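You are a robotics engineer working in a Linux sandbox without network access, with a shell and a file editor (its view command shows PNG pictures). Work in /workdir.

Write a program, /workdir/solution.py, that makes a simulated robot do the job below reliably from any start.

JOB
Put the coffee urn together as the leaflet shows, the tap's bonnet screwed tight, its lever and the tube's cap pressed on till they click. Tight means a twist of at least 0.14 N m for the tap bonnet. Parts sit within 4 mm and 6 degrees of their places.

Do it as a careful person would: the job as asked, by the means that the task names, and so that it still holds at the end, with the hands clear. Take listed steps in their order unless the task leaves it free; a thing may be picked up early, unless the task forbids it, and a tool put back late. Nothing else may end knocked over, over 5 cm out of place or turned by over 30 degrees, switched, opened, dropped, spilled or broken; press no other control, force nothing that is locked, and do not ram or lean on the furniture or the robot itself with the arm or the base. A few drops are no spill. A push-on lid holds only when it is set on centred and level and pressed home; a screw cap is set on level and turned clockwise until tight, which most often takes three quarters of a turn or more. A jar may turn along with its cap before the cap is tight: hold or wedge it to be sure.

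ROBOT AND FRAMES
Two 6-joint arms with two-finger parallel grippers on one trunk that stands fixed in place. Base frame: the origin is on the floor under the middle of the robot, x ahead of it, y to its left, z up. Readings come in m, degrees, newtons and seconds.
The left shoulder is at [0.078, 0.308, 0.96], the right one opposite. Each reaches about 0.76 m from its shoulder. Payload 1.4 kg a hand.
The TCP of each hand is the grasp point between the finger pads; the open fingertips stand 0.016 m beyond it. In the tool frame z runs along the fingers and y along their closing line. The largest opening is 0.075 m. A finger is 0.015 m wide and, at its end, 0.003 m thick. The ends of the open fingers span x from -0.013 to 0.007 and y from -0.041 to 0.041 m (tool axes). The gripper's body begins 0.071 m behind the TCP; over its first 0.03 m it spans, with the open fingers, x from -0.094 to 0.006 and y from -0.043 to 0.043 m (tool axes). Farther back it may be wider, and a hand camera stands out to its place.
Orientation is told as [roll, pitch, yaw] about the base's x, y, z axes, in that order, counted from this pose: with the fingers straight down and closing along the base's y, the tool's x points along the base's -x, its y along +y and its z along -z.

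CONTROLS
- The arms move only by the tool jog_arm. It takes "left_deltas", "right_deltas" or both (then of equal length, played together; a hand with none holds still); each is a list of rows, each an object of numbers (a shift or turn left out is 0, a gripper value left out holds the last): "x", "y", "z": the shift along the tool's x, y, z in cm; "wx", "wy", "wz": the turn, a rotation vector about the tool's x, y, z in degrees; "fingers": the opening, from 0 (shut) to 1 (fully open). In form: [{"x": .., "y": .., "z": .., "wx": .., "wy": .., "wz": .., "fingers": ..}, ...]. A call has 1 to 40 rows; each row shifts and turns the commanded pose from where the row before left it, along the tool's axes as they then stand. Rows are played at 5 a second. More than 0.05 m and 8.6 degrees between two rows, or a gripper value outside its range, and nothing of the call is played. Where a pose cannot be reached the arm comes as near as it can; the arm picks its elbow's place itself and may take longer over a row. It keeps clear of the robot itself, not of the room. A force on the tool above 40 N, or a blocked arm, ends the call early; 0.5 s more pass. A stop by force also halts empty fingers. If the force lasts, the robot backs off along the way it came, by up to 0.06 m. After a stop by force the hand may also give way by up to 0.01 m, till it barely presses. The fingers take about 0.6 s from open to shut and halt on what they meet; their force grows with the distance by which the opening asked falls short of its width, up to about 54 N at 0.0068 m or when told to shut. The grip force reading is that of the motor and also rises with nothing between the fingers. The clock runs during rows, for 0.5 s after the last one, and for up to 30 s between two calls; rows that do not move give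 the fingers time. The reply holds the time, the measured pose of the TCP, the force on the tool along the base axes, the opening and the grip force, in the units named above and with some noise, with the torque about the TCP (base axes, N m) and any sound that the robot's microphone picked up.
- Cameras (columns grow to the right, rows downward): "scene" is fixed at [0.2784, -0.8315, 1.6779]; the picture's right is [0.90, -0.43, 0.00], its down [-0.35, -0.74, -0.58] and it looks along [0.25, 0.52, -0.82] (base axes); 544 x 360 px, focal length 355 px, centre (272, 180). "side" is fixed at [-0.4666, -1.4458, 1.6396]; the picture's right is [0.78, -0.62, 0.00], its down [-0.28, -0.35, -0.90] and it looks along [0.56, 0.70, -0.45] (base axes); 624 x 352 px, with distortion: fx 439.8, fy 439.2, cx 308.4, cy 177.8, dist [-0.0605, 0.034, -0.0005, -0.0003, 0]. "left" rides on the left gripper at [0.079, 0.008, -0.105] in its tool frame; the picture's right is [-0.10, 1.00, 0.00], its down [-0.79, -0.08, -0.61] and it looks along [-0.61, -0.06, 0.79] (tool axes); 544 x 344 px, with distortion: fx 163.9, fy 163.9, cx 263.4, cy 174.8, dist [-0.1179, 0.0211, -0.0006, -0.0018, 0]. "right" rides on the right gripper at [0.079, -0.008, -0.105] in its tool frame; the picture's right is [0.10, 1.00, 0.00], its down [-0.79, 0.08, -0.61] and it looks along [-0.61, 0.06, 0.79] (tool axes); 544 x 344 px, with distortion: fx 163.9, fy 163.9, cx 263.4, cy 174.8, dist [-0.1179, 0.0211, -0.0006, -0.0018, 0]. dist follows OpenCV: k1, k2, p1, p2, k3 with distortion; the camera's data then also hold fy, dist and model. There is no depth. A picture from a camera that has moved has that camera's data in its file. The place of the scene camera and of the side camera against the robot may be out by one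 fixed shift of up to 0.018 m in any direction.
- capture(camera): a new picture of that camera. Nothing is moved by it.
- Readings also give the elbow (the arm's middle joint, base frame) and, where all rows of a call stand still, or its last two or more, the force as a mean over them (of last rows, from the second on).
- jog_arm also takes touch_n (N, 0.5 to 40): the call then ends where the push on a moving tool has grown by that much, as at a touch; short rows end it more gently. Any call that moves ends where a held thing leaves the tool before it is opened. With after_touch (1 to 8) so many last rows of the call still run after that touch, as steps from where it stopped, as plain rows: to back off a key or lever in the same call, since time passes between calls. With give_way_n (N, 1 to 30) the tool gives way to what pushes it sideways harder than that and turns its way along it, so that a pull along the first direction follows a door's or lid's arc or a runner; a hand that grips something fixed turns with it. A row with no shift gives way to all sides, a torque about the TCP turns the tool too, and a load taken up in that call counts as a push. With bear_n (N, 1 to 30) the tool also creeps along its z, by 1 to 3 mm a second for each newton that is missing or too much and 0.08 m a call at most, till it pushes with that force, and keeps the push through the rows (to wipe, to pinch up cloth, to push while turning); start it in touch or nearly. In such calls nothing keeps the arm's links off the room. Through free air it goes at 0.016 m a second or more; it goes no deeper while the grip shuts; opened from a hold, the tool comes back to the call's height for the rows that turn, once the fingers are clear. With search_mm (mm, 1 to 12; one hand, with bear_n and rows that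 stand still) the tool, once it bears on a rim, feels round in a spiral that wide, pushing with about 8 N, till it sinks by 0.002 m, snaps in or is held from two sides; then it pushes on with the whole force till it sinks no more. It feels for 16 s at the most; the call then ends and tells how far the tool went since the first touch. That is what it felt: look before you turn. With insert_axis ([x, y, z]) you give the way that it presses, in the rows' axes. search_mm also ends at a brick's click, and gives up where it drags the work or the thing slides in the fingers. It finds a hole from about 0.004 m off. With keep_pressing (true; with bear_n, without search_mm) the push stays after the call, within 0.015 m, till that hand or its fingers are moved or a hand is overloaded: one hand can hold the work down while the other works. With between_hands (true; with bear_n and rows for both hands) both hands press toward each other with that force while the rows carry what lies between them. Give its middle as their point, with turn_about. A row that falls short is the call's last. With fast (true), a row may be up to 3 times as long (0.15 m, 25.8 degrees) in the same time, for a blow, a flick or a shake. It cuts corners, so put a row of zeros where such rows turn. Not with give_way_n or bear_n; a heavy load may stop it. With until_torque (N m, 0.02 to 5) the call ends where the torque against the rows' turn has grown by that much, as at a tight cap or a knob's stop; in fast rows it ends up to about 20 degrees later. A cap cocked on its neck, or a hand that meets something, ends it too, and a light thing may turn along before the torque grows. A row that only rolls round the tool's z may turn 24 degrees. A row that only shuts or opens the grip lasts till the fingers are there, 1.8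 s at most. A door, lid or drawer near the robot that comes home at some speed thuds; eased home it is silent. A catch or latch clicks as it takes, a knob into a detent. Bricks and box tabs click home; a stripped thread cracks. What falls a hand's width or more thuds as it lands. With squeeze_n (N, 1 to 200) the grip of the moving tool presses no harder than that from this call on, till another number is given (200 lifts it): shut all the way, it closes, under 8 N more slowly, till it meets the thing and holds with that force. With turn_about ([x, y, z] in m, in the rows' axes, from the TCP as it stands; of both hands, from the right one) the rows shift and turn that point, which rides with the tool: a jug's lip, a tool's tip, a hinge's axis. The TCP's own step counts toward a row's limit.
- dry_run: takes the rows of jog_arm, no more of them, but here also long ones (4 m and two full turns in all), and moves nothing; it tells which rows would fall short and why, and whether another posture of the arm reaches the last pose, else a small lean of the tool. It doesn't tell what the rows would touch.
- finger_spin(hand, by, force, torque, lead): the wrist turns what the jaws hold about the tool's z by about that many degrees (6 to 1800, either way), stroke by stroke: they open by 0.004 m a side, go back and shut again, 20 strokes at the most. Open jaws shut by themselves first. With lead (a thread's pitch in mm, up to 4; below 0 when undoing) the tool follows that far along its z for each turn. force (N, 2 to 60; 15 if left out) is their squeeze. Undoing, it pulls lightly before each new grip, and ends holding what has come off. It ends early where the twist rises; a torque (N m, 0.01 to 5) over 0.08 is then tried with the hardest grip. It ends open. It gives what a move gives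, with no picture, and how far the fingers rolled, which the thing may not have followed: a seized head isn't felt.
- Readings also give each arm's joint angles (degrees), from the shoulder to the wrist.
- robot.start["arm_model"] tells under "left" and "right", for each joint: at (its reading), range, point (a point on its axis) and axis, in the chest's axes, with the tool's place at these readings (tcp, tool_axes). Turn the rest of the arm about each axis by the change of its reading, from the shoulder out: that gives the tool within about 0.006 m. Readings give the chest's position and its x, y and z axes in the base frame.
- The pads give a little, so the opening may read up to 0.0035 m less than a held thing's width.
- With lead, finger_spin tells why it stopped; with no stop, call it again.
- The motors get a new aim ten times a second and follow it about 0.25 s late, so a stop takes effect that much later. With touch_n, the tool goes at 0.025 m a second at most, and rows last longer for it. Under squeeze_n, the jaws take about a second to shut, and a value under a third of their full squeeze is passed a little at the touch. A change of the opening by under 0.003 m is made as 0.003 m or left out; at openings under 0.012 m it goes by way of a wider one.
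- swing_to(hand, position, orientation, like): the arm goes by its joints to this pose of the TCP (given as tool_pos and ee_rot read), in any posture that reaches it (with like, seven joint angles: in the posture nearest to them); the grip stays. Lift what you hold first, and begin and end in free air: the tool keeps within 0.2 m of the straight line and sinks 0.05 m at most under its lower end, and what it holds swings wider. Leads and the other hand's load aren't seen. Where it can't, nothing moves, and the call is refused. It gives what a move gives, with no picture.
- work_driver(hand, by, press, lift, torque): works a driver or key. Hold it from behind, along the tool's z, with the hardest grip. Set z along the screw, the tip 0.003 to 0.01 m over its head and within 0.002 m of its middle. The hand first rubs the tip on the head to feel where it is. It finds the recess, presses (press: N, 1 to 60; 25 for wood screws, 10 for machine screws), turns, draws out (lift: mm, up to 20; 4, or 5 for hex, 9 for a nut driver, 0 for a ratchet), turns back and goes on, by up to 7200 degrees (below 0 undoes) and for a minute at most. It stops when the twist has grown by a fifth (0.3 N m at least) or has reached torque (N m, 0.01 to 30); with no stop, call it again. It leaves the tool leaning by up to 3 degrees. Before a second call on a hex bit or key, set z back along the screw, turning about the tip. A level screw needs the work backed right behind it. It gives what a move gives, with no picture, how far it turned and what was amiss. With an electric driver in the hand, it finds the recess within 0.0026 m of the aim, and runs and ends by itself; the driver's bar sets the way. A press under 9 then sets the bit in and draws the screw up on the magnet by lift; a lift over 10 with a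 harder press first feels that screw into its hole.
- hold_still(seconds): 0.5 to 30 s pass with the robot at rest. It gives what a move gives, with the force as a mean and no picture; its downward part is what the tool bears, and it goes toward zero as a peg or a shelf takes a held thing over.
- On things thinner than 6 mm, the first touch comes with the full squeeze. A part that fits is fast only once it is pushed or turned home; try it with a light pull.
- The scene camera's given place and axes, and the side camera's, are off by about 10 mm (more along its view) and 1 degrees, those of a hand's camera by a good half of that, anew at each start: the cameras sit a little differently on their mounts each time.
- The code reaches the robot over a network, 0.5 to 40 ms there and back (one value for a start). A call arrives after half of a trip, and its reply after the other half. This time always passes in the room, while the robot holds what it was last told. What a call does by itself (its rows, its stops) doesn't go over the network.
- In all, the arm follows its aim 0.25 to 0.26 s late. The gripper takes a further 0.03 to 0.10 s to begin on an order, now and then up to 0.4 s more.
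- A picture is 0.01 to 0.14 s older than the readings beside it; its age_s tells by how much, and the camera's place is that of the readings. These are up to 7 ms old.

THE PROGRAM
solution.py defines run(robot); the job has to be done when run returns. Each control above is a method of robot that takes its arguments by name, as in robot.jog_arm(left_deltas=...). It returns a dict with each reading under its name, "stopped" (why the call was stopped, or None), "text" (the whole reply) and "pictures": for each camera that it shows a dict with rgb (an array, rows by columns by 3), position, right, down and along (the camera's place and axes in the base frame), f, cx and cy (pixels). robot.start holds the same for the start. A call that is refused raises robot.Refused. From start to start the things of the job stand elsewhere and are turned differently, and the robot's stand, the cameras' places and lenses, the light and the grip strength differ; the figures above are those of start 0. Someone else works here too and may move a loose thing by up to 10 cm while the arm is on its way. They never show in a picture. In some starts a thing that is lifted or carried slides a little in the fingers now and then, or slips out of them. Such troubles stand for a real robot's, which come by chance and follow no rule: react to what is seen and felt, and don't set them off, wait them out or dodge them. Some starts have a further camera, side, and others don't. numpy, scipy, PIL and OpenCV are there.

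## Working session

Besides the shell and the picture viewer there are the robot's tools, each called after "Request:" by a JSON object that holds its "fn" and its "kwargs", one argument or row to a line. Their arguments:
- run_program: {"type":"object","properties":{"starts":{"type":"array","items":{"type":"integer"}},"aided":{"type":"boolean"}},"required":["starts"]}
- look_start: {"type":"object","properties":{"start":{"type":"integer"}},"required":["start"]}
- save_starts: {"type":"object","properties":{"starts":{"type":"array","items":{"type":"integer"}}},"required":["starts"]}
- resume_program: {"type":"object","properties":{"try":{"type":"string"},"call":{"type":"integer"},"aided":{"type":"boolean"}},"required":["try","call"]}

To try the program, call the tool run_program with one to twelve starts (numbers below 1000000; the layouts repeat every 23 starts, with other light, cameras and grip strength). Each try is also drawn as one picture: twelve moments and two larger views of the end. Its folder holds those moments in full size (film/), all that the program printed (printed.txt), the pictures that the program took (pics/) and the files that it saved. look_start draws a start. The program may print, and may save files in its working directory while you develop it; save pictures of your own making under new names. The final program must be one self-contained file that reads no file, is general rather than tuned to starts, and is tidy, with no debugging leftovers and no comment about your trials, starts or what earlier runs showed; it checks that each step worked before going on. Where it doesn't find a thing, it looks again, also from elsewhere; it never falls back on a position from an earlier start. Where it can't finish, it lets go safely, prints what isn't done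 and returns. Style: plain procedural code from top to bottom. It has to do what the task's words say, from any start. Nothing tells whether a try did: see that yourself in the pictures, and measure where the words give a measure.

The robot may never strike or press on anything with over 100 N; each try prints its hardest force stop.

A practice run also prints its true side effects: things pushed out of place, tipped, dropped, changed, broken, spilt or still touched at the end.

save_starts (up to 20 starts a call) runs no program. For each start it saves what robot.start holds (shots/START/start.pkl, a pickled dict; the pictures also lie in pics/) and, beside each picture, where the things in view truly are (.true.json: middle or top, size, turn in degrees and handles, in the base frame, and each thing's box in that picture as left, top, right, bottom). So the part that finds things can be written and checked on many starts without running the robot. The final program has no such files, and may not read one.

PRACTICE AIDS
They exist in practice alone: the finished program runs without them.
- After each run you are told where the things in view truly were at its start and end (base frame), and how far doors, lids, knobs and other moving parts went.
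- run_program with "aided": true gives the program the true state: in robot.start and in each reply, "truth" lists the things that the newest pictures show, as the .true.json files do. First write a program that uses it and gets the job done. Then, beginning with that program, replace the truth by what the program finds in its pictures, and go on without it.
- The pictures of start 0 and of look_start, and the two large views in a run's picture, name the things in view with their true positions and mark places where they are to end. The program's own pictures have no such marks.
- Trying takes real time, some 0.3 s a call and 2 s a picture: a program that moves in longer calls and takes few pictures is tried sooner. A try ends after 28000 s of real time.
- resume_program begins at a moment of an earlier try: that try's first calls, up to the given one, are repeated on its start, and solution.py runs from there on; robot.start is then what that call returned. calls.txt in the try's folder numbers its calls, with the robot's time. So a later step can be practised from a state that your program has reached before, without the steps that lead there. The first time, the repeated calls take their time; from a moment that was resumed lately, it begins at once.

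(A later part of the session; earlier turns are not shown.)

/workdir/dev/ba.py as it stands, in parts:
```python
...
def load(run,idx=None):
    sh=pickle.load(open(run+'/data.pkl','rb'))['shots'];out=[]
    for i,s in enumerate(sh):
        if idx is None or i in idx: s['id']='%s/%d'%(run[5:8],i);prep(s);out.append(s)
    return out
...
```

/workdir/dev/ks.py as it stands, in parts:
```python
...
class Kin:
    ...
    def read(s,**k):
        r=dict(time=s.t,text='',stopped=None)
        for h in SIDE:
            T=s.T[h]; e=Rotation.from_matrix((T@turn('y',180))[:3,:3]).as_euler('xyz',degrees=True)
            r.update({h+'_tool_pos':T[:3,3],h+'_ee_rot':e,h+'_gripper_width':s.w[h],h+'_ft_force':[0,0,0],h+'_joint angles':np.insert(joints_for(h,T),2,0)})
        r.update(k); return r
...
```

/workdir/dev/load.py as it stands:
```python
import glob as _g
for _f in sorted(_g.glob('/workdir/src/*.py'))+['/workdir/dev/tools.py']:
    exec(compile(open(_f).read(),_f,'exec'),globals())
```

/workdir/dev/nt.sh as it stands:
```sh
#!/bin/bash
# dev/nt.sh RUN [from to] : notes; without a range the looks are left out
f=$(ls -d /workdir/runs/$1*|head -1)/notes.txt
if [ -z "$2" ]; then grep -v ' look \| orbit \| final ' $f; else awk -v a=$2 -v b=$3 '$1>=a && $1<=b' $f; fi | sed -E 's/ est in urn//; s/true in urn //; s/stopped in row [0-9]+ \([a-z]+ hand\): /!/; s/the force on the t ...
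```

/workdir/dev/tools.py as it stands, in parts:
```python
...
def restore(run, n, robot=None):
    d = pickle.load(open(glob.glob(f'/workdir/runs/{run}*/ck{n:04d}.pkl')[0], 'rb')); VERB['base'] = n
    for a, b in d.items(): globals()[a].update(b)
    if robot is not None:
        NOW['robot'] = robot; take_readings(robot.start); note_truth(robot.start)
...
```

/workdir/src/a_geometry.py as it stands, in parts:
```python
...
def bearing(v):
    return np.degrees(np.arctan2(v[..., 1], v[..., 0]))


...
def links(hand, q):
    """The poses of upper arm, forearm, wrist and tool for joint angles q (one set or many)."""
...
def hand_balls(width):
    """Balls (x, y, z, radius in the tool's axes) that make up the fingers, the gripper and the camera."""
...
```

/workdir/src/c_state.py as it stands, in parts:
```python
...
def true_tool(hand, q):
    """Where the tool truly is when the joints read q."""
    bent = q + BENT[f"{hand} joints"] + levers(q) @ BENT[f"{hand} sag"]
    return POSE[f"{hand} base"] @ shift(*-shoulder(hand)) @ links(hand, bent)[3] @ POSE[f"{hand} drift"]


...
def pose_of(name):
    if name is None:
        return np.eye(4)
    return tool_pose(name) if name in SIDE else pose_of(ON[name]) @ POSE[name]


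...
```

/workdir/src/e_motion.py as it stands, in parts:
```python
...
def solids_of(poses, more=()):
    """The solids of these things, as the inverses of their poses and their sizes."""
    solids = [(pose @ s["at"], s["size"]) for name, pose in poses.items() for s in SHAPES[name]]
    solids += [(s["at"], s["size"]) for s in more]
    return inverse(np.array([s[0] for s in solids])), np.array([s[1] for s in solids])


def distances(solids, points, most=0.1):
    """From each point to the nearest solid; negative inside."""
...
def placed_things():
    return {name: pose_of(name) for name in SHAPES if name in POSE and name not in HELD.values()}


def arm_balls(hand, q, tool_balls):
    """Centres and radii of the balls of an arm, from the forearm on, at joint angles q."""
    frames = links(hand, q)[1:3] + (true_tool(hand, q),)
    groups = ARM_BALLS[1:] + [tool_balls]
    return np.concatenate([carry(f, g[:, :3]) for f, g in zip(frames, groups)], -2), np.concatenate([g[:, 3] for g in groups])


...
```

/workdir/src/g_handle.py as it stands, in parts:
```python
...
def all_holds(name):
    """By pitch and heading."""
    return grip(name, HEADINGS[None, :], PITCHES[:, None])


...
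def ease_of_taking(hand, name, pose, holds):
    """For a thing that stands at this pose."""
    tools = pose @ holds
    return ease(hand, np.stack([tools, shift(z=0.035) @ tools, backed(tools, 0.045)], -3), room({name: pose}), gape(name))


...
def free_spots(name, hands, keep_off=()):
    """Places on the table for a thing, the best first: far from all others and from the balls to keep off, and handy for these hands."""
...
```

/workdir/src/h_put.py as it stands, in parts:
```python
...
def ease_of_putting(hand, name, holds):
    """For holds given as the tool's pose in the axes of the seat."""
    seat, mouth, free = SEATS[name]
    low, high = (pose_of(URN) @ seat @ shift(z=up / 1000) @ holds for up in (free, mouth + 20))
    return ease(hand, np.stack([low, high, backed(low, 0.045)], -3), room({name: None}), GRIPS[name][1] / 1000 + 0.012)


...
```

```bash
cd /workdir && W=220 dev/nt.sh 032_start7 60 168; W=230 dev/nt.sh 032_start7 226 340 | grep -v " look "
```

```text
62 126s look left plunger 0.88/40/1 urn 0.73/93/2 board 1.00/90/0 spring 1.00/17/0 lever 0.97/33/0 tube 0.89/75/1 bonnet 0.93/15/0 lid 0.96/96/1 
64 128s look left plunger 0.79/58/0 urn 0.79/38/0 board 0.98/95/1 spring 0.88/26/0 lever 0.96/45/1 tube 0.81/77/1 bonnet 0.90/21/1 lid 0.97/75/0 
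69 134s look left plunger 0.96/48/0 urn 0.77/35/0 board 1.00/99/1 spring 0.88/26/0 lever 0.92/53/0 tube 0.84/77/0 bonnet 0.95/22/1 lid 0.95/63/0 | held err [1.5 -1.5 -0. ] tilt est 0.4 true 1
69 134s TAKEN left pitch 30  plunger [122.3 -465.4 56.2] tilt 0.4 | [125.7 -464.2] z [55. 110.] tilt 1 yaw 15 F [0.1, 0.6, -1.5] w 7.8 
71 139s look left urn 0.76/221/0 plunger 1.00/48/0 bonnet 1.00/22/0 cap 1.00/23/0 stem 0.87/76/1 plate 1.00/51/2 lid 0.97/30/0 | held err [-1.4 0.2 0. ] tilt est 0.9 true 1
73 142s look left plunger 1.00/48/0 urn 0.90/183/1 bonnet 1.00/28/1 cap 1.00/26/0 stem 0.85/88/0 plate 1.00/57/3 lid 1.00/15/0 | held err [-2.4 -1.1 0.4] tilt est 0.1 true 2
75 143s look left plunger 1.00/48/0 urn 0.87/177/2 bonnet 1.00/28/1 cap 1.00/31/1 stem 0.83/83/0 plate 1.00/58/1 lid 1.00/14/0 | held err [-1.5 -0.4 -0.1] tilt est 0.4 true 2
77 144s look left plunger 1.00/48/0 urn 0.87/187/3 bonnet 0.89/28/0 cap 1.00/35/1 stem 0.84/79/2 plate 1.00/58/1 lid 1.00/14/0 | held err [-1.4 -0.7 0.4] tilt est 0.3 true 2
79 148s lowered left 0.3  plunger [164.6 0.9 80.3] tilt 0.1 | [163.9 0.7] z [80. 135.] tilt 2 yaw -29 F [-0.4, -0.6, 0.4] w 7.8 
80 148s look left urn 0.88/197/2 bonnet 0.80/30/1 cap 1.00/41/0 stem 0.82/62/0 plate 0.93/59/0 | held err [-2. -0.2 0.1] tilt est 0.1 true 2
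82 150s LET GO  plunger [164.1 0.8 80.6] tilt 0.0 | [164.9 0.7] z [78. 132.] tilt 0 yaw -29
83 150s look left urn 0.82/194/3 plunger 1.00/25/0 bonnet 1.00/28/0 cap 1.00/35/0 stem 0.84/51/0 !basket 0.43/14/0 plate 1.00/57/1 lid 1.00/15/1 
86 156s look left urn 0.83/268/0 board 1.00/70/0 spring 1.00/14/0 lever 1.00/23/0 tube 1.00/57/0 bonnet 1.00/20/0 cap 1.00/17/0 stem 0.94/49/0 plate 1.00/41/1 lid 1.00/85/0 
87 156s look right urn 0.79/273/0 board 1.00/33/0 spring 0.86/14/0 lever 1.00/24/0 tube 0.97/33/0 bonnet 1.00/15/0 cap 1.00/11/0 stem 0.92/86/0 basket 0.77/57/0 plate 1.00/62/1 lid 0.96/55/0 
91 163s look left spring 0.90/21/1 urn 0.88/221/2 board 1.00/94/0 lever 0.97/40/0 tube 0.87/69/0 bonnet 1.00/19/0 cap 1.00/19/1 stem 0.84/43/1 !plate 0.53/17/0 lid 0.95/96/0 
93 165s look left spring 0.90/31/1 urn 0.85/191/1 board 1.00/97/1 lever 0.97/39/0 tube 0.68/111/0 bonnet 0.96/23/0 cap 0.96/23/1 stem 0.74/43/2 plate 0.80/20/0 lid 0.99/73/0 
98 170s look left spring 0.87/15/0 urn 0.82/191/1 board 1.00/105/0 lever 0.96/52/0 tube 0.68/142/0 bonnet 0.91/23/0 cap 1.00/23/0 stem 0.83/30/1 plate 0.83/24/1 lid 0.96/70/0 | held err [1.2 -1.8 -1.3] tilt est 0.1 true 
98 170s TAKEN left pitch 35  spring [109.7 -411.6 55.9] tilt 0.1 | [111.5 -410.7] z [55. 72.] tilt 0 yaw 15 F [0.1, -0.2, -1.7] w 16.2 
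100 175s look left urn 0.80/245/1 spring 0.88/16/0 bonnet 1.00/8/2 cap 1.00/17/0 stem 0.87/55/0 plate 1.00/49/1 | held err [-0.6 -1.3 -1.4] tilt est 4.1 true 4
102 178s look left spring 0.82/17/0 urn 0.83/229/1 stem 0.90/60/0 plate 0.93/43/1 | held err [-1.6 -1.2 -1.1] tilt est 0.6 true 0
104 179s look left spring 0.88/17/0 urn 0.87/233/1 stem 0.83/53/0 plate 0.93/40/0 | held err [-1.6 -1.1 -0.5] tilt est 0.0 true 1
106 180s look left spring~0.71 0.81/16/0 urn 0.80/240/1 stem 0.76/50/0 plate 0.97/39/0 | held err [-1.3 -2.2 -0.5] tilt est 0.4 true 1
109 184s lowered left 12.5  spring [160.1 6. 127.7] tilt 1.3 | [160.1 5.9] z [122. 148.] tilt 40 yaw -36 F [-2.7, 2.3, -0.4] w 15.9 !
110 184s look left spring 0.91/11/1 urn 0.82/228/1 stem 0.83/46/0 plate 0.95/41/0 | held err [-2.3 -0.1 -0.4] tilt est 1.2 true 40
112 186s look left spring 0.80/15/2 urn 0.85/229/1 stem 0.80/56/0 plate 0.95/42/1 | held err [-3. 0.1 -1.2] tilt est 0.4 true 41
114 188s look left spring 0.93/15/1 urn 0.84/234/0 stem 0.66/56/0 plate 1.00/40/1 | held err [-3. -0.7 -1.2] tilt est 0.6 true 41
116 189s look left spring 0.93/15/1 urn~0.76 0.81/240/1 stem 0.72/57/0 plate 0.90/40/0 | held err [-3.7 -1.2 -0.4] tilt est 0.7 true 40
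119 193s lowered left 10.1  spring [159.1 7.6 125.5] tilt 2.5 | [159.1 5.9] z [120. 146.] tilt 40 yaw -36 F [0.1, -0.1, 1.1] w 15.9 !
120 193s look left spring 0.89/9/2 urn 0.80/229/1 stem 0.67/43/0 plate 0.89/44/0 | held err [-2.5 -0.2 -0.4] tilt est 2.6 true 40
122 195s look left spring 1.00/13/4 urn 0.84/241/0 stem 0.60/58/0 plate 0.87/46/1 | held err [-2.6 -1.1 -1.1] tilt est 2.0 true 42
124 196s look left spring 0.92/13/0 urn 0.81/237/5 stem 0.56/54/1 plate 0.88/42/0 | held err [-2.4 -0.4 -0.6] tilt est 0.1 true 44
126 198s look left spring 0.92/13/0 urn~0.80 0.86/241/0 stem 0.60/53/1 plate 0.95/40/0 | held err [-2.4 -0.3 -0.6] tilt est 1.0 true 45
131 204s lowered left 10.3  spring [160.7 6.3 125.6] tilt 1.6 | [162.2 6.8] z [121. 147.] tilt 43 yaw -37 F [-1.0, 0.9, 0.0] w 15.9 !
132 204s look left spring~0.88 1.00/9/0 urn 0.79/228/3 stem 0.76/42/0 plate 0.90/41/1 | held err [-2.6 -0.8 -0.6] tilt est 1.5 true 43
134 206s look left spring 1.00/11/1 urn 0.85/242/2 stem 0.78/60/1 plate 0.90/42/1 | held err [-2.1 -0.2 -0.8] tilt est 0.6 true 45
136 208s look left spring 1.00/11/0 urn~0.73 0.83/240/1 stem 0.74/58/1 plate 0.88/40/0 | held err [-2.8 -1.8 -1.1] tilt est 0.1 true 45
138 209s look left spring 0.91/11/0 urn 0.85/242/2 stem 0.61/46/0 plate 0.93/40/0 | held err [-3. -1.7 -1.1] tilt est 0.0 true 45
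142 214s lowered left 10.4  spring [158.6 7.4 125.7] tilt 2.1 | [158.2 6.9] z [121. 147.] tilt 45 yaw -37 F [0.9, -1.5, 1.3] w 15.9 !
143 214s look left urn 0.82/228/1 stem 0.56/41/0 plate 0.90/42/0 | held err [-2.3 -1.6 0.8] tilt est 1.8 true 45
145 216s look left spring~0.80 1.00/10/0 urn 0.82/240/1 stem 0.77/56/0 plate 0.93/44/1 | held err [-2.6 -1.7 -1.6] tilt est 1.0 true 46
147 217s look left spring~0.70 0.80/10/0 urn~0.80 0.84/240/1 stem 0.60/43/0 plate 0.90/40/0 | held err [-2.5 -0.2 -1.4] tilt est 2.8 true 47
149 219s look left spring 0.70/10/0 urn 0.85/240/1 stem 0.64/36/1 plate 0.93/44/0 | held err [-1.8 -0.9 -1. ] tilt est 0.4 true 45
154 226s lowered left 9.1  spring [158.2 7. 124.5] tilt 2.8 | [158.2 6.9] z [121. 147.] tilt 47 yaw -38 F [-1.3, 1.5, -0.1] w 15.9 !
155 226s look left urn 0.85/240/1 stem 0.59/27/1 plate 0.87/46/0 | held err [-2. -1.1 1.7] tilt est 2.5 true 47
157 228s look left spring~0.80 0.90/10/0 urn 0.82/245/1 stem 0.66/53/2 plate 0.88/51/0 | held err [-2.1 -1.2 0. ] tilt est 0.6 true 48
159 230s look left spring 0.80/10/1 urn 0.85/241/1 stem 0.77/43/0 plate 0.89/46/0 | held err [-2.7 -1.2 -0.1] tilt est 1.8 true 48
161 231s look left spring 0.80/10/0 urn 0.85/243/0 stem 0.76/34/1 plate 0.90/51/0 | held err [-2.7 -1.1 -0.7] tilt est 0.4 true 46
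165 237s lowered left 8.9  spring [158.4 9.9 124.4] tilt 3.1 | [158.3 9.9] z [120. 147.] tilt 50 yaw -38 F [-0.1, 0.1, -0.3] w 15.9 !
166 237s look left urn 0.79/266/3 !stem 0.52/21/1 plate 0.88/58/0 | held err [-2.6 -1.3 1.6] tilt est 2.8 true 50
168 244s TROUBLE the left arm was stopped: !the arm was blocked; the commanded pose is now the measured one ['put_away', 'set_down', 'travel'] ['F [2.3, -1.2, -0.3] w 15.9 stopped in row 22 (left hand): the arm was block
227 356s TROUBLE the left arm was stopped: !the arm was blocked; the commanded pose is now the measured one ['put_away', 'set_down', 'travel'] ['F [-0.7, 0.8, 0.9] w 15.9 stopped in row 14 (left hand): the arm was blocked ', 'F [0
242 375s lowered left -1.5  spring [166.1 -0.5 113.4] tilt 0.5 | [168.7 -7.2] z [111. 137.] tilt 46 yaw -38 F [2.1, -1.4, 1.5] w 15.9 
245 378s LET GO  spring [165.3 -1.2 113.8] tilt 0.5 | [167.8 -5.2] z [109. 134.] tilt 31 yaw -38
261 398s TAKEN left pitch 30  bonnet [12.4 -226.4 33.3] tilt 0.2 | [11.9 -227.5] z [32. 51.] tilt 0 yaw 143 F [0.3, -0.6, -0.4] w 42.3 
272 414s lowered left 12.6  bonnet [164.4 1.7 120.2] tilt 0.5 | [163.9 1.9] z [117. 140.] tilt 5 yaw 94 F [0.0, 0.1, 1.5] w 42.3 !
282 423s lowered left 13.3  bonnet [164.3 0.6 120.8] tilt 0.1 | [164.9 0.9] z [118. 142.] tilt 6 yaw 93 F [-2.2, 2.4, 0.4] w 42.3 !
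292 432s lowered left 11.8  bonnet [165.5 1.2 119.4] tilt 0.4 | [166.9 1.8] z [117. 140.] tilt 6 yaw 92 F [-1.2, 1.4, -0.4] w 42.0 !
302 442s lowered left 12.0  bonnet [162.4 0.9 119.5] tilt 0.3 | [162.9 -0.1] z [117. 141.] tilt 5 yaw 86 F [1.7, -1.7, 0.4] w 41.5 !
312 451s lowered left 10.8  bonnet [164.1 0.7 118.4] tilt 0.3 | [164.9 -0.1] z [117. 140.] tilt 5 yaw 86 F [-2.1, 1.6, -0.8] w 41.2 !
322 460s lowered left 10.5  bonnet [163.4 3.2 118.1] tilt 0.8 | [165.9 2.8] z [117. 140.] tilt 4 yaw 85 F [0.7, -1.4, 1.3] w 41.2 !
328 471s lowered left 0.6  bonnet [66.1 -185.1 -1.7] tilt 0.4 | [68.6 -184.5] z [0. 21.] tilt 3 yaw -156 F [-0.1, 0.3, 1.0] w 41.2 
330 474s LET GO  bonnet [66.1 -185.1 -1.7] tilt 0.4 | [67.6 -185.5] z [0. 18.] tilt 0 yaw -156
331 474s TROUBLE the  bonnet did not go in [] ['F [-3.0, 1.2, 0.5] w 58.3 ', 'F [-0.1, 0.1, -0.1] w 14.5 '] []
332 478s END [' bonnet', ' lever', ' tube', 'tube cap', ' stem', ' basket', 'spreader plate', ' '] real 1012
332 478s final  plunger [165.2 0.2 77.9] tilt 0.2 | [162.9 3.9] z [76. 136.] tilt 17 yaw -38
332 478s final  spring [165. -0. 97.] tilt 0.0 | [166.8 -3.2] z [110. 132.] tilt 17 yaw -25
332 478s final  bonnet [68.3 -184.2 -0.3] tilt 0.4 | [67.6 -185.5] z [0. 18.] tilt 0 yaw -156
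332 478s final  lever [105.3 -353.3 21.4] tilt 0.9 | [104.7 -354.2] z [22. 74.] tilt 0 yaw 16
332 478s final  tube [90. -298.9 3.5] tilt 0.4 | [89.6 -298.9] z [4. 179.] tilt 0 yaw 16
332 478s final tube cap [149. -94. 0.3] tilt 0.4 | [148.2 -94.9] z [0. 25.] tilt 0 yaw -74
332 478s final  stem [36.9 184.3 1.8] tilt 0.5 | [36.1 184.1] z [0. 190.] tilt 0 yaw 143
332 478s final  basket [-148.6 239.8 2.7] tilt 0.4 | [-148. 240.3] z [0. 70.] tilt 0 yaw -131
332 478s final spreader plate [1. 441.7 3.9] tilt 0.4 | [0.5 441.8] z [0. 16.] tilt 0 yaw -101
332 478s final   [-86.9 -435.4 -1. ] tilt 0.5 | [-88.8 -435.8] z [0. 48.] tilt 0 yaw -36
```

```bash
cd /workdir && cat dev/dbg.py && python3 dev/dbg.py 032_start7 "91:126" "(380,180,720,470)" 5 1.0 1
```

```text
# python3 dev/dbg.py RUN calls [x0,y0,x1,y1 in 1x px] [cols] [scale] [raw: 0 overlay,1 raw,2 both]
import sys,glob,cv2,numpy as np
sys.path.insert(0,'/workdir/dev');from mont import mont
run=glob.glob('/workdir/runs/'+sys.argv[1]+'*')[0];F=sorted(glob.glob(run+'/dbg/*.png'));N=[int(f[-8:-4]) for f in F]
want=set(eval('np.r_[%s]'%sys.argv[2]).tolist());c=eval(sys.argv[3]) if len(sys.argv)>3 else (170,60,370,220)
cols=int(sys.argv[4]) if len(sys.argv)>4 else 4;sc=float(sys.argv[5]) if len(sys.argv)>5 else 1;raw=int(sys.argv[6]) if len(sys.argv)>6 else 0
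ims=[];L=[]
for f,n in zip(F,N):
    if n in want:
        im=cv2.imread(f)[...,::-1];h=im.shape[0]//2
        for k in ([0,1] if raw==2 else [raw]): ims.append(im[k*h:(k+1)*h][2*c[1]:2*c[3],2*c[0]:2*c[2]]);L.append(n)
mont(ims,'/workdir/pics/a.png',cols,sc,L)
```

```bash
cd /workdir && python3 dev/dbg.py 032_start7 "83,102,104,106,110,112" "(210,100,330,210)" 4 1.6 2
```

```text
(no output)
```

View /workdir/pics/a.png

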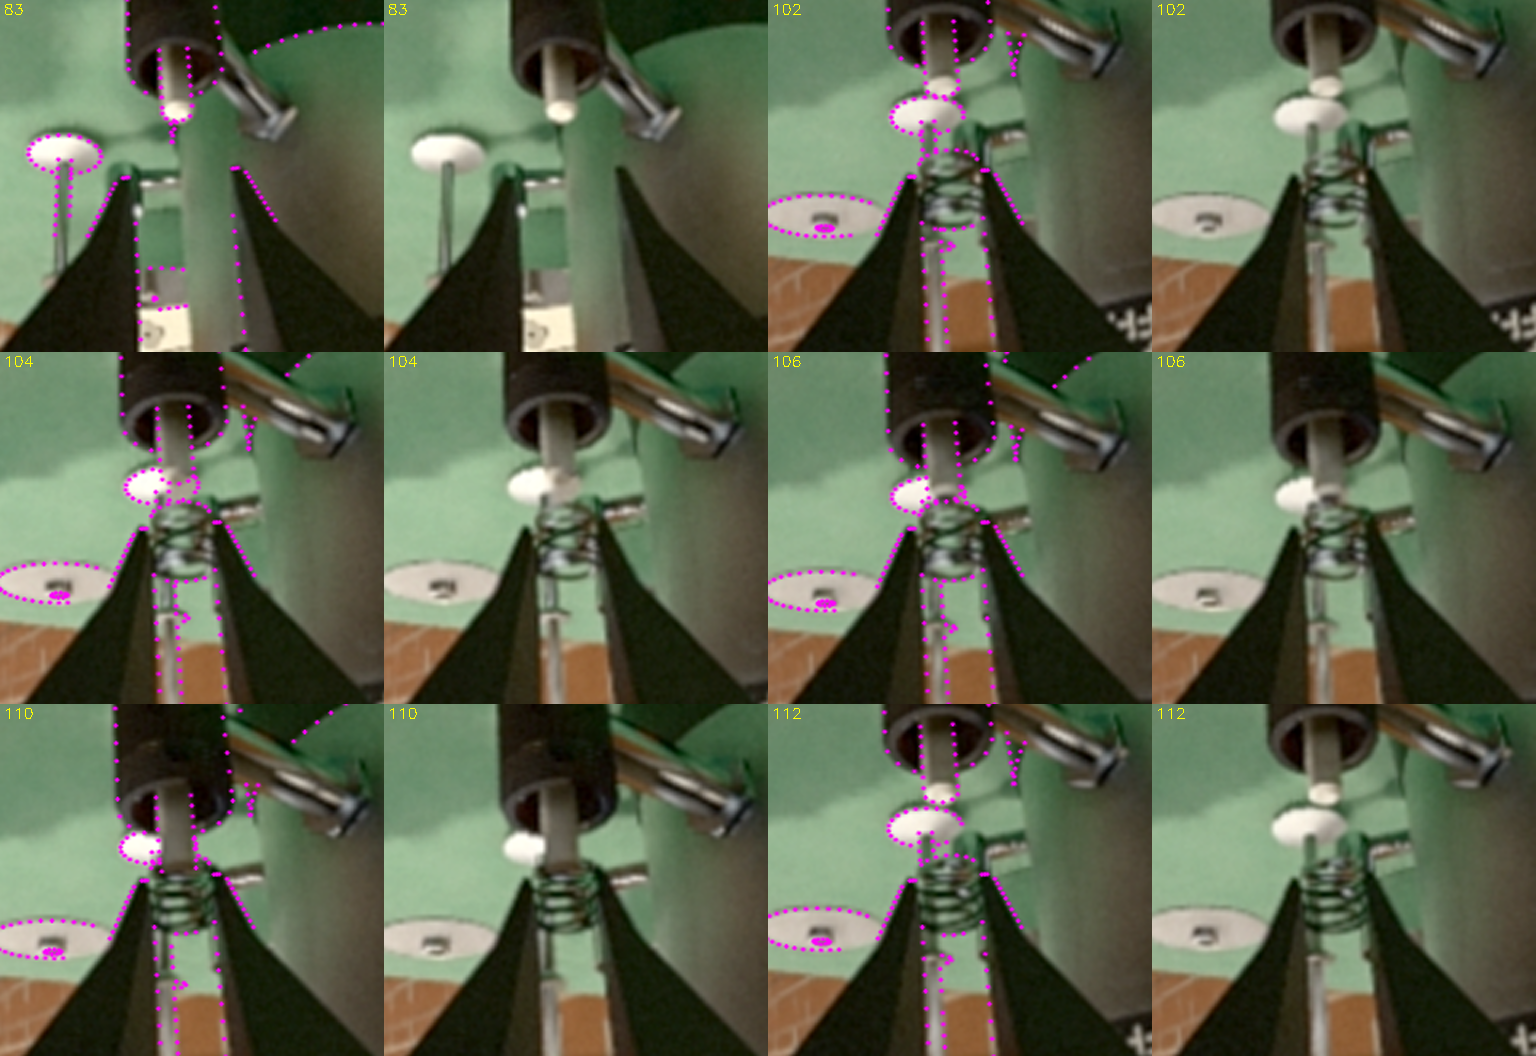

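```bash
cd /workdir && cat > /tmp/a.py <<'E'
import os; os.environ['KIN']='1'
exec(open('/workdir/dev/load.py').read())
for n in (168,174,178,182,186,190):
    restore('032_start7', n)
    q=NOW['left']; L=links('left',q); T=true_tool('left',q)
    c,r=arm_balls('left',q,hand_balls(0.016))
    d={nm:(distances(solids_of({nm:pose_of(nm)}),c)-r) for nm in placed_things()}
    print(n,q.round(0),T[:3,3],'wrist',L[2][:3,3],'elbow',L[1][:3,3],{k:(round(1000*float(v.min())),int(v.argmin())) for k,v in d.items() if v.min()<0.04})
print({k:(v[:2,3],round(bearing(v[:,0]))) for k,v in placed_things().items()})
E
python3 /tmp/a.py | cut -c1-900
```

```text
168 [ 36.  33.  94.  38. 126.  81.] [0.4631 0.0925 0.8528] wrist [0.3949 0.0563 1.0112] elbow [0.1916 0.2042 1.1821] {'coffee urn': (1, 7), 'tap plunger': (11, 9)}
174 [ 26.  36.  86.  53. 123.  79.] [0.4671 0.1664 0.8577] wrist [0.4366 0.1137 1.0209] elbow [0.2166 0.2225 1.1739] {'coffee urn': (6, 7)}
178 [ 27.  35.  87.  55. 123.  76.] [0.457  0.1667 0.8582] wrist [0.4322 0.1132 1.0219] elbow [0.2145 0.2224 1.1752] {'coffee urn': (7, 7)}
182 [ 28.  34.  87.  57. 124.  77.] [0.4459 0.1643 0.8639] wrist [0.4221 0.1068 1.0263] elbow [0.2088 0.2206 1.1781] {'coffee urn': (8, 7)}
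186 [ 29.  34.  88.  56. 125.  80.] [0.4488 0.1612 0.8625] wrist [0.4202 0.1037 1.0244] elbow [0.208  0.2194 1.1783] {'coffee urn': (6, 7)}
190 [ 36.  33.  91.  47. 131.  89.] [0.4571 0.1097 0.8649] wrist [0.3927 0.0569 1.0199] elbow [0.193  0.2028 1.1808] {'coffee urn': (3, 7), 'tap plunger': (17, 9)}
{'coffee urn': (array([ 0.5479, -0.023 ]), -177), 'tap parts board': (array([0.4286, 0.3539]), -73), 'tap plunger': (array([ 0.3832, -0.0317]), -117), 'tap lever': (array([0.4371, 0.3269]), 18), 'sight tube': (array([0.4538, 0.2728]), -73), 'tap bonnet': (array([0.5337, 0.2041]), 0), 'tube cap': (array([0.3994, 0.0667]), 0), 'pump stem': (array([ 0.5175, -0.2089]), 0), 'coffee basket': (array([ 0.7038, -0.2605]), 0), 'spreader plate': (array([ 0.5595, -0.4656]), 0), 'urn lid': (array([0.6275, 0.4133]), 0), 'leaflet': (array([ 0.8536, -0.2785]), -82)}
```

View /workdir/runs/032_start7/film.png

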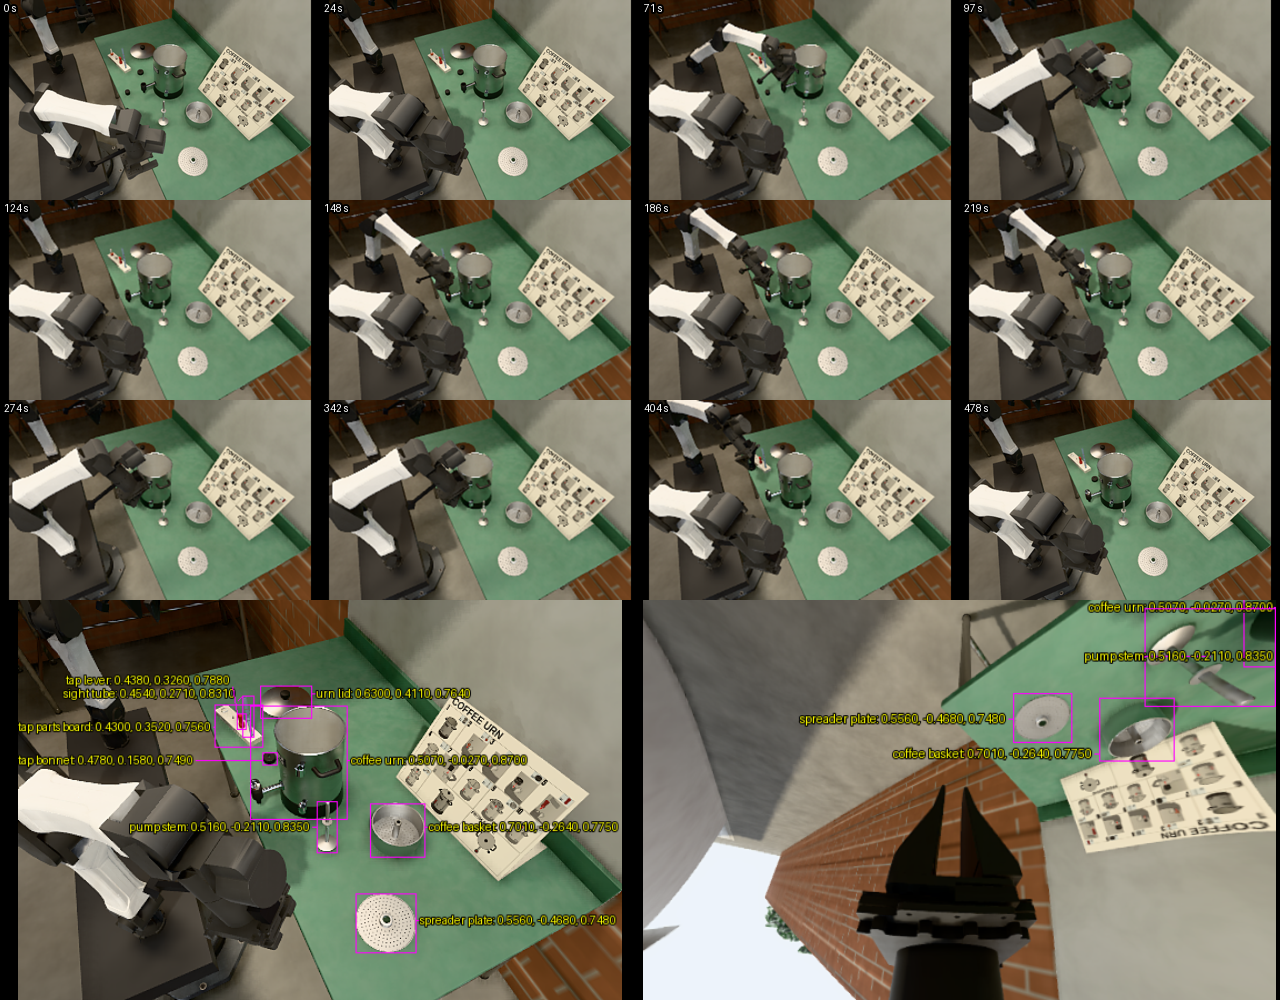

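```bash
cd /workdir && W=200 dev/nt.sh 032_start6 | tail -42 | head -24; W=170 dev/nt.sh 032_start6 0 9999 | grep -n "look.* \!lid" | head -12
```

```text
457 683s TAKEN right pitch 40  stem [-10.7 176.6 34. ] tilt 0.3 | [-11. 177.4] z [33. 224.] tilt 0 yaw -26 F [1.7, 0.3, -0.9] w 9.0 
467 701s lowered left -1.1  stem [-0.2 0.1 50.9] tilt 0.2 | [0.2 -0.2] z [50. 241.] tilt 1 yaw -12 F [3.2, 0.4, 3.2] w 9.0 
470 704s LET GO  stem [0.6 0.2 51.1] tilt 0.2 | [-0. 1.2] z [50. 240.] tilt 0 yaw -12
487 725s TAKEN right pitch 45  basket [-188.8 83. 29.6] tilt 1.6 | [-187.9 85.2] z [26. 99.] tilt 1 yaw -34 F [1.2, -1.2, -2.5] w 16.8 
498 742s lowered left 0.3  basket [0.5 -1.9 167.3] tilt 0.2 | [-1.2 -0.4] z [165. 236.] tilt 0 yaw -9 F [0.1, 0.0, -1.1] w 16.8 
501 745s LET GO  basket [-0. -1.7 167.3] tilt 0.2 | [0.8 0.7] z [162. 232.] tilt 0 yaw -10
517 765s TAKEN right pitch 40 spreader plate [-265.4 324.2 32.9] tilt 0.3 | [-264.2 326.6] z [31. 49.] tilt 1 yaw 171 F [0.5, 0.3, -3.4] w 30.8 
530 782s lowered left -0.8 spreader plate [-0.1 2. 226.1] tilt 0.5 | [0.2 -0.2] z [224. 242.] tilt 1 yaw -129 F [-3.8, -0.7, -2.2] w 30.6 !
533 785s LET GO spreader plate [0.4 1.8 226.3] tilt 0.6 | [0.2 -0.2] z [224. 240.] tilt 0 yaw -129
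548 804s lowered left 5.0 F [-0.1, 0.9, 1.4] w 13.8 !
556 814s TROUBLE the   is not where it was ['fetch', 'draw_near', 'expect', 'lose'] ['F [0.3, -0.3, -0.6] w 13.8 ', 'F [-0.1, 0.1, -0.4] w 47.6 '] [(' ', [0.659, 0.297, 0.764], 0, -86.0)]
578 845s FIND   [0.585 0.3676] -> (array([0.6617, 0.2991, 0.74 ]), 0) true (array([0.659, 0.297, 0.74 ]), -86, 0)
587 857s lowered left 1.0 F [-2.2, 0.8, 6.1] w 13.8 
595 866s TROUBLE the   is not where it was ['fetch', 'draw_near', 'expect', 'lose'] ['F [1.5, -0.3, 0.1] w 13.8 ', 'F [0.1, -1.4, 1.2] w 13.6 '] [(' ', [0.652, 0.302, 0.764], 0, -86.0)]
616 896s FIND   [0.5778 0.3695] -> (array([0.654 , 0.3042, 0.74 ]), 0) true (array([0.652, 0.302, 0.74 ]), -86, 0)
626 909s lowered left 3.0 F [-2.1, 0.1, 1.1] w 13.8 !
634 919s TROUBLE the   is not where it was ['fetch', 'draw_near', 'expect', 'lose'] ['F [-0.1, -0.6, -0.9] w 13.8 ', 'F [0.5, -1.0, 0.1] w 13.6 '] [(' ', [0.647, 0.305, 0.764], 0, -86.0)]
657 950s FIND   [0.5705 0.3753] -> (array([0.6495, 0.3066, 0.74 ]), 0) true (array([0.647, 0.305, 0.74 ]), -86, 0)
666 962s lowered left 4.8 F [-1.5, -0.7, -0.6] w 13.8 !
674 972s TROUBLE the   is not where it was ['fetch', 'draw_near', 'expect', 'lose'] ['F [1.1, -0.5, -0.3] w 13.8 ', 'F [-0.2, 1.5, -0.7] w 13.6 '] [(' ', [0.641, 0.308, 0.764], 0, -85.0)]
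695 1001s FIND   [0.5658 0.3776] -> (array([0.644 , 0.3097, 0.74 ]), 0) true (array([0.641, 0.308, 0.74 ]), -85, 0)
704 1013s lowered left 2.1 F [1.7, -0.7, 5.5] w 13.8 
712 1023s TROUBLE the   is not where it was ['fetch', 'draw_near', 'expect', 'lose'] ['F [-0.6, -0.6, -0.7] w 13.8 ', 'F [-1.1, 0.3, -0.8] w 13.6 '] [(' ', [0.635, 0.312, 0.764], 0, -85.0)]
734 1053s FIND   [0.5592 0.3786] -> (array([0.6371, 0.3141, 0.74 ]), 0) true (array([0.635, 0.312, 0.74 ]), -85, 0)
186:556 814s look left !lid 0.06/111/2 urn 0.73/60/2 board 1.00/29/1 
194:595 866s look left !lid 0.08/110/2 urn 0.74/58/1 board 1.00/38/1 
202:634 919s look left !lid 0.08/120/5 urn 0.70/63/1 board 1.00/42/0 
210:674 972s look left !lid 0.09/113/2 urn 0.89/44/3 board 1.00/46/1 
218:712 1023s look left !lid 0.10/117/3 urn 0.86/50/2 board 1.00/48/0 
226:751 1075s look left !lid 0.07/108/2 urn 0.87/45/2 board 1.00/49/1 
234:789 1126s look left !lid 0.08/106/1 urn 0.84/51/1 board 1.00/54/0 
242:827 1176s look left !lid 0.09/114/4 urn 0.80/55/0 board 1.00/55/0 
250:865 1227s look left !lid 0.07/110/3 urn 0.82/50/1 board 1.00/55/0 
258:904 1279s look left !lid 0.08/118/0 urn 0.83/18/2 board 1.00/23/1 
266:942 1330s look left !lid 0.07/121/2 urn 0.78/23/1 board 1.00/25/1 grep: warning: stray \ before !
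```

```bash
cd /workdir && ls runs/032_start6 | tr '\n' ' ' && cat > /tmp/a.py <<'E'
import os; os.environ['KIN']='1'
exec(open('/workdir/dev/load.py').read())
restore('032_start6', 534)
print({k:(v[:2,3],round(bearing(v[:,0]))) for k,v in placed_things().items() if ON[k] is None})
for h in SIDE:
    H=all_holds(LID); t=ease_of_taking(h,LID,pose_of(LID),H); p=ease_of_putting(h,LID,H)
    print(h,'take',t.max(1).round(1));print(h,'put ',p.max(1).round(1))
    for hs in ([h],list(SIDE)):
        print(hs,free_spots(LID,hs)[:5,:2,3].round(2).tolist())
E
python3 /tmp/a.py | cut -c1-900
```

```text
calls.txt ck0017.pkl ck0115.pkl ck0139.pkl ck0169.pkl ck0275.pkl ck0310.pkl ck0340.pkl ck0376.pkl ck0390.pkl ck0392.pkl ck0424.pkl ck0426.pkl ck0471.pkl ck0502.pkl ck0534.pkl ck0556.pkl ck0595.pkl ck0634.pkl ck0674.pkl ck0712.pkl ck0751.pkl ck0789.pkl ck0827.pkl ck0865.pkl ck0904.pkl ck0942.pkl dbg film.png notes.txt printed.txt solution.py {'coffee urn': (array([ 0.5856, -0.1204]), 124), 'tap parts board': (array([0.4306, 0.1965]), -99), 'urn lid': (array([0.6696, 0.2954]), 0), 'leaflet': (array([ 0.7694, -0.5271]), -78)}
left take [-1.  -1.  -1.  -1.  -1.  -1.  -1.   2.   2.   2.   2.   1.7  1.2 -1.  -1.  -1.  -1. ]
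left put  [-1.  -1.  -1.  -1.  -1.  -1.  -1.  -1.  -1.  -1.  -1.  -1.  -1.  -1.   1.8  1.8  1.5]
['left'] []
['left', 'right'] []
right take [-1. -1. -1. -1. -1. -1. -1. -1. -1. -1. -1. -1. -1. -1. -1. -1. -1.]
right put  [-1.  -1.  -1.  -1.  -1.  -1.  -1.  -1.  -1.   1.9  2.   2.   2.   1.9  1.7  1.6  1.4]
['right'] []
['left', 'right'] []
```

```bash
cd /workdir && cat dev/ks.py dev/ks.sh dev/ed.py dev/load.py
```

```text
# kinematic stand-in: tests the planning only
import os; os.environ["KIN"]="1"
exec(open('/workdir/dev/load.py').read())
import sys, traceback
LAY=pickle.load(open('/workdir/dev/layouts.pkl','rb'))
class Kin:
    class Refused(Exception): pass
    def __init__(s):
        s.T={h:links(h,station(h,45))[3] for h in SIDE}; s.w={h:0.03 for h in SIDE}; s.t=0; s.start=dict(s.read(),pictures={}); s.turned=0
    def read(s,**k):
        r=dict(time=s.t,text='',stopped=None)
        for h in SIDE:
            T=s.T[h]; e=Rotation.from_matrix((T@turn('y',180))[:3,:3]).as_euler('xyz',degrees=True)
            r.update({h+'_tool_pos':T[:3,3],h+'_ee_rot':e,h+'_gripper_width':s.w[h],h+'_ft_force':[0,0,0],h+'_joint angles':np.insert(joints_for(h,T),2,0)})
        r.update(k); return r
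    def jog_arm(s,**k):
        for h in SIDE:
            for row in k.get(h+'_deltas',()):
                d=np.array([row.get(a,0) for a in ('x','y','z','wx','wy','wz')],float)
                if length(d[:3])>5 or length(d[3:])>8.6: print('   ROW TOO LONG',d)
                s.T[h]=s.T[h]@nudge(np.r_[d[:3]/100,np.radians(d[3:])]); s.t+=0.2
                if slack(joints_for(h,s.T[h]))<-1: print('   OUT OF REACH',h,joints_for(h,s.T[h])); raise RuntimeError
                if 'fingers' in row: s.w[h]=row['fingers']*OPEN or NOW['w']
        s.t+=0.5
        if 'until_torque' in k:
            s.turned+=sum(length(np.array([r.get(a,0) for a in('wx','wy','wz')])) for h in SIDE for r in k.get(h+'_deltas',())); EV.append('.')
            if s.turned>1080: return s.read(stopped='torque')
        return s.read(text='heard: snap' if 'bear_n' in k else '')
EV=[]
def look(hand,*first,**k): return {n:1.0 for n in first}
def take_stock():
    ASTRAY.clear()
    for h in SIDE: travel(h,station(h,0))
def press_home(hand): return True
def report(t): raise t
def check_hold(hand): pass
_approach=approach
def approach(hand,name,hold,width):
    NOW['w']=width-0.016; _approach(hand,name,hold,width)
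    EV.append('%s:%s%.0f'%(hand[0].upper(),name.split()[-1][:4],np.degrees(np.arccos(-(pose_of(name)@hold)[2,2]))))
_haul=haul
def haul(hand,hold,width,path):
    _haul(hand,hold,width,path); EV.append('(%s %.2f %.2f %.0f)'%('tap' if width>.02 else 'handle',*POSE[URN][:2,3],bearing(POSE[URN][:,0]))); TR.append(path)
_set_down=set_down
def set_down(hand,spot): _set_down(hand,spot); EV.append('(down %.2f %.2f)'%tuple(spot[:2,3]))
_dn=draw_near
def draw_near(n):
    r=_dn(n); EV.append('(drawn %s %s)'%(r,POSE[n][:2,3].round(2))); return r
_orbit=orbit
def orbit(hand,name,degrees,drop=0.0,**k):
    went,st=_orbit(hand,name,degrees,drop,**k)
    return (-5 if st else went),st
TR=[]
def setup(s,jit=0):
    robot=Kin(); begin(robot); EV.clear(); TR.clear()
    R=np.random.default_rng(s); G=standing(*R.normal(0,0.015*jit,2),R.normal(0,2*jit),0)
    for n,p in LAY[s%23].items(): believe(n,G@p,doubt(.5,.2,.1,.5))
    for n,p in ON_BOARD.items(): believe(n,p,doubt(.5,.2,.1,.5),BOARD)
    for h in SIDE: POSE[h+' camera']=shift(*CAM0[h][:3,3]); POSE[h+' camera'][:3,:3]=Rotation.from_matrix(CAM0[h][:3,:3]).as_matrix(); ON[h+' camera']=h
    note_the_table(); return robot
def survey(): pass
_begin=begin
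if __name__=='__main__':
  for s in eval(sys.argv[1]):
    begin=_begin; robot=setup(s,s>=23); t0=time.time(); begin=lambda r:None
    try: run(robot); res='ok'
    except Exception as e: res='FAIL %r'%e; (print(traceback.format_exc(limit=-1)[-300:]) if not isinstance(e,Trouble) else 0)
    print(s,res,'%.0fs sim %.0fs cpu'%(robot.t,time.time()-t0),' '.join(EV).replace('. ','.'),flush=True)
#!/bin/bash
export OMP_NUM_THREADS=1 OPENBLAS_NUM_THREADS=1
cd /workdir
timeout 560 python3 dev/ks.py "range($1,$2,2)" > /tmp/k0.txt 2>&1 &
timeout 560 python3 dev/ks.py "range($1+1,$2,2)" > /tmp/k1.txt 2>&1
wait; cat /tmp/k0.txt /tmp/k1.txt
def sub(f,a,b,n=1):
    f='/workdir/'+f; s=open(f).read(); assert s.count(a)>=1,(f,a[:70]); open(f,'w').write(s.replace(a,b) if n==0 else s.replace(a,b,n))
def cut(f,start,end,new):
    f='/workdir/'+f; s=open(f).read(); i=s.index(start); j=s.index(end,i) if end else len(s); open(f,'w').write(s[:i]+new+s[j:])
import glob as _g
for _f in sorted(_g.glob('/workdir/src/*.py'))+['/workdir/dev/tools.py']:
    exec(compile(open(_f).read(),_f,'exec'),globals())
```

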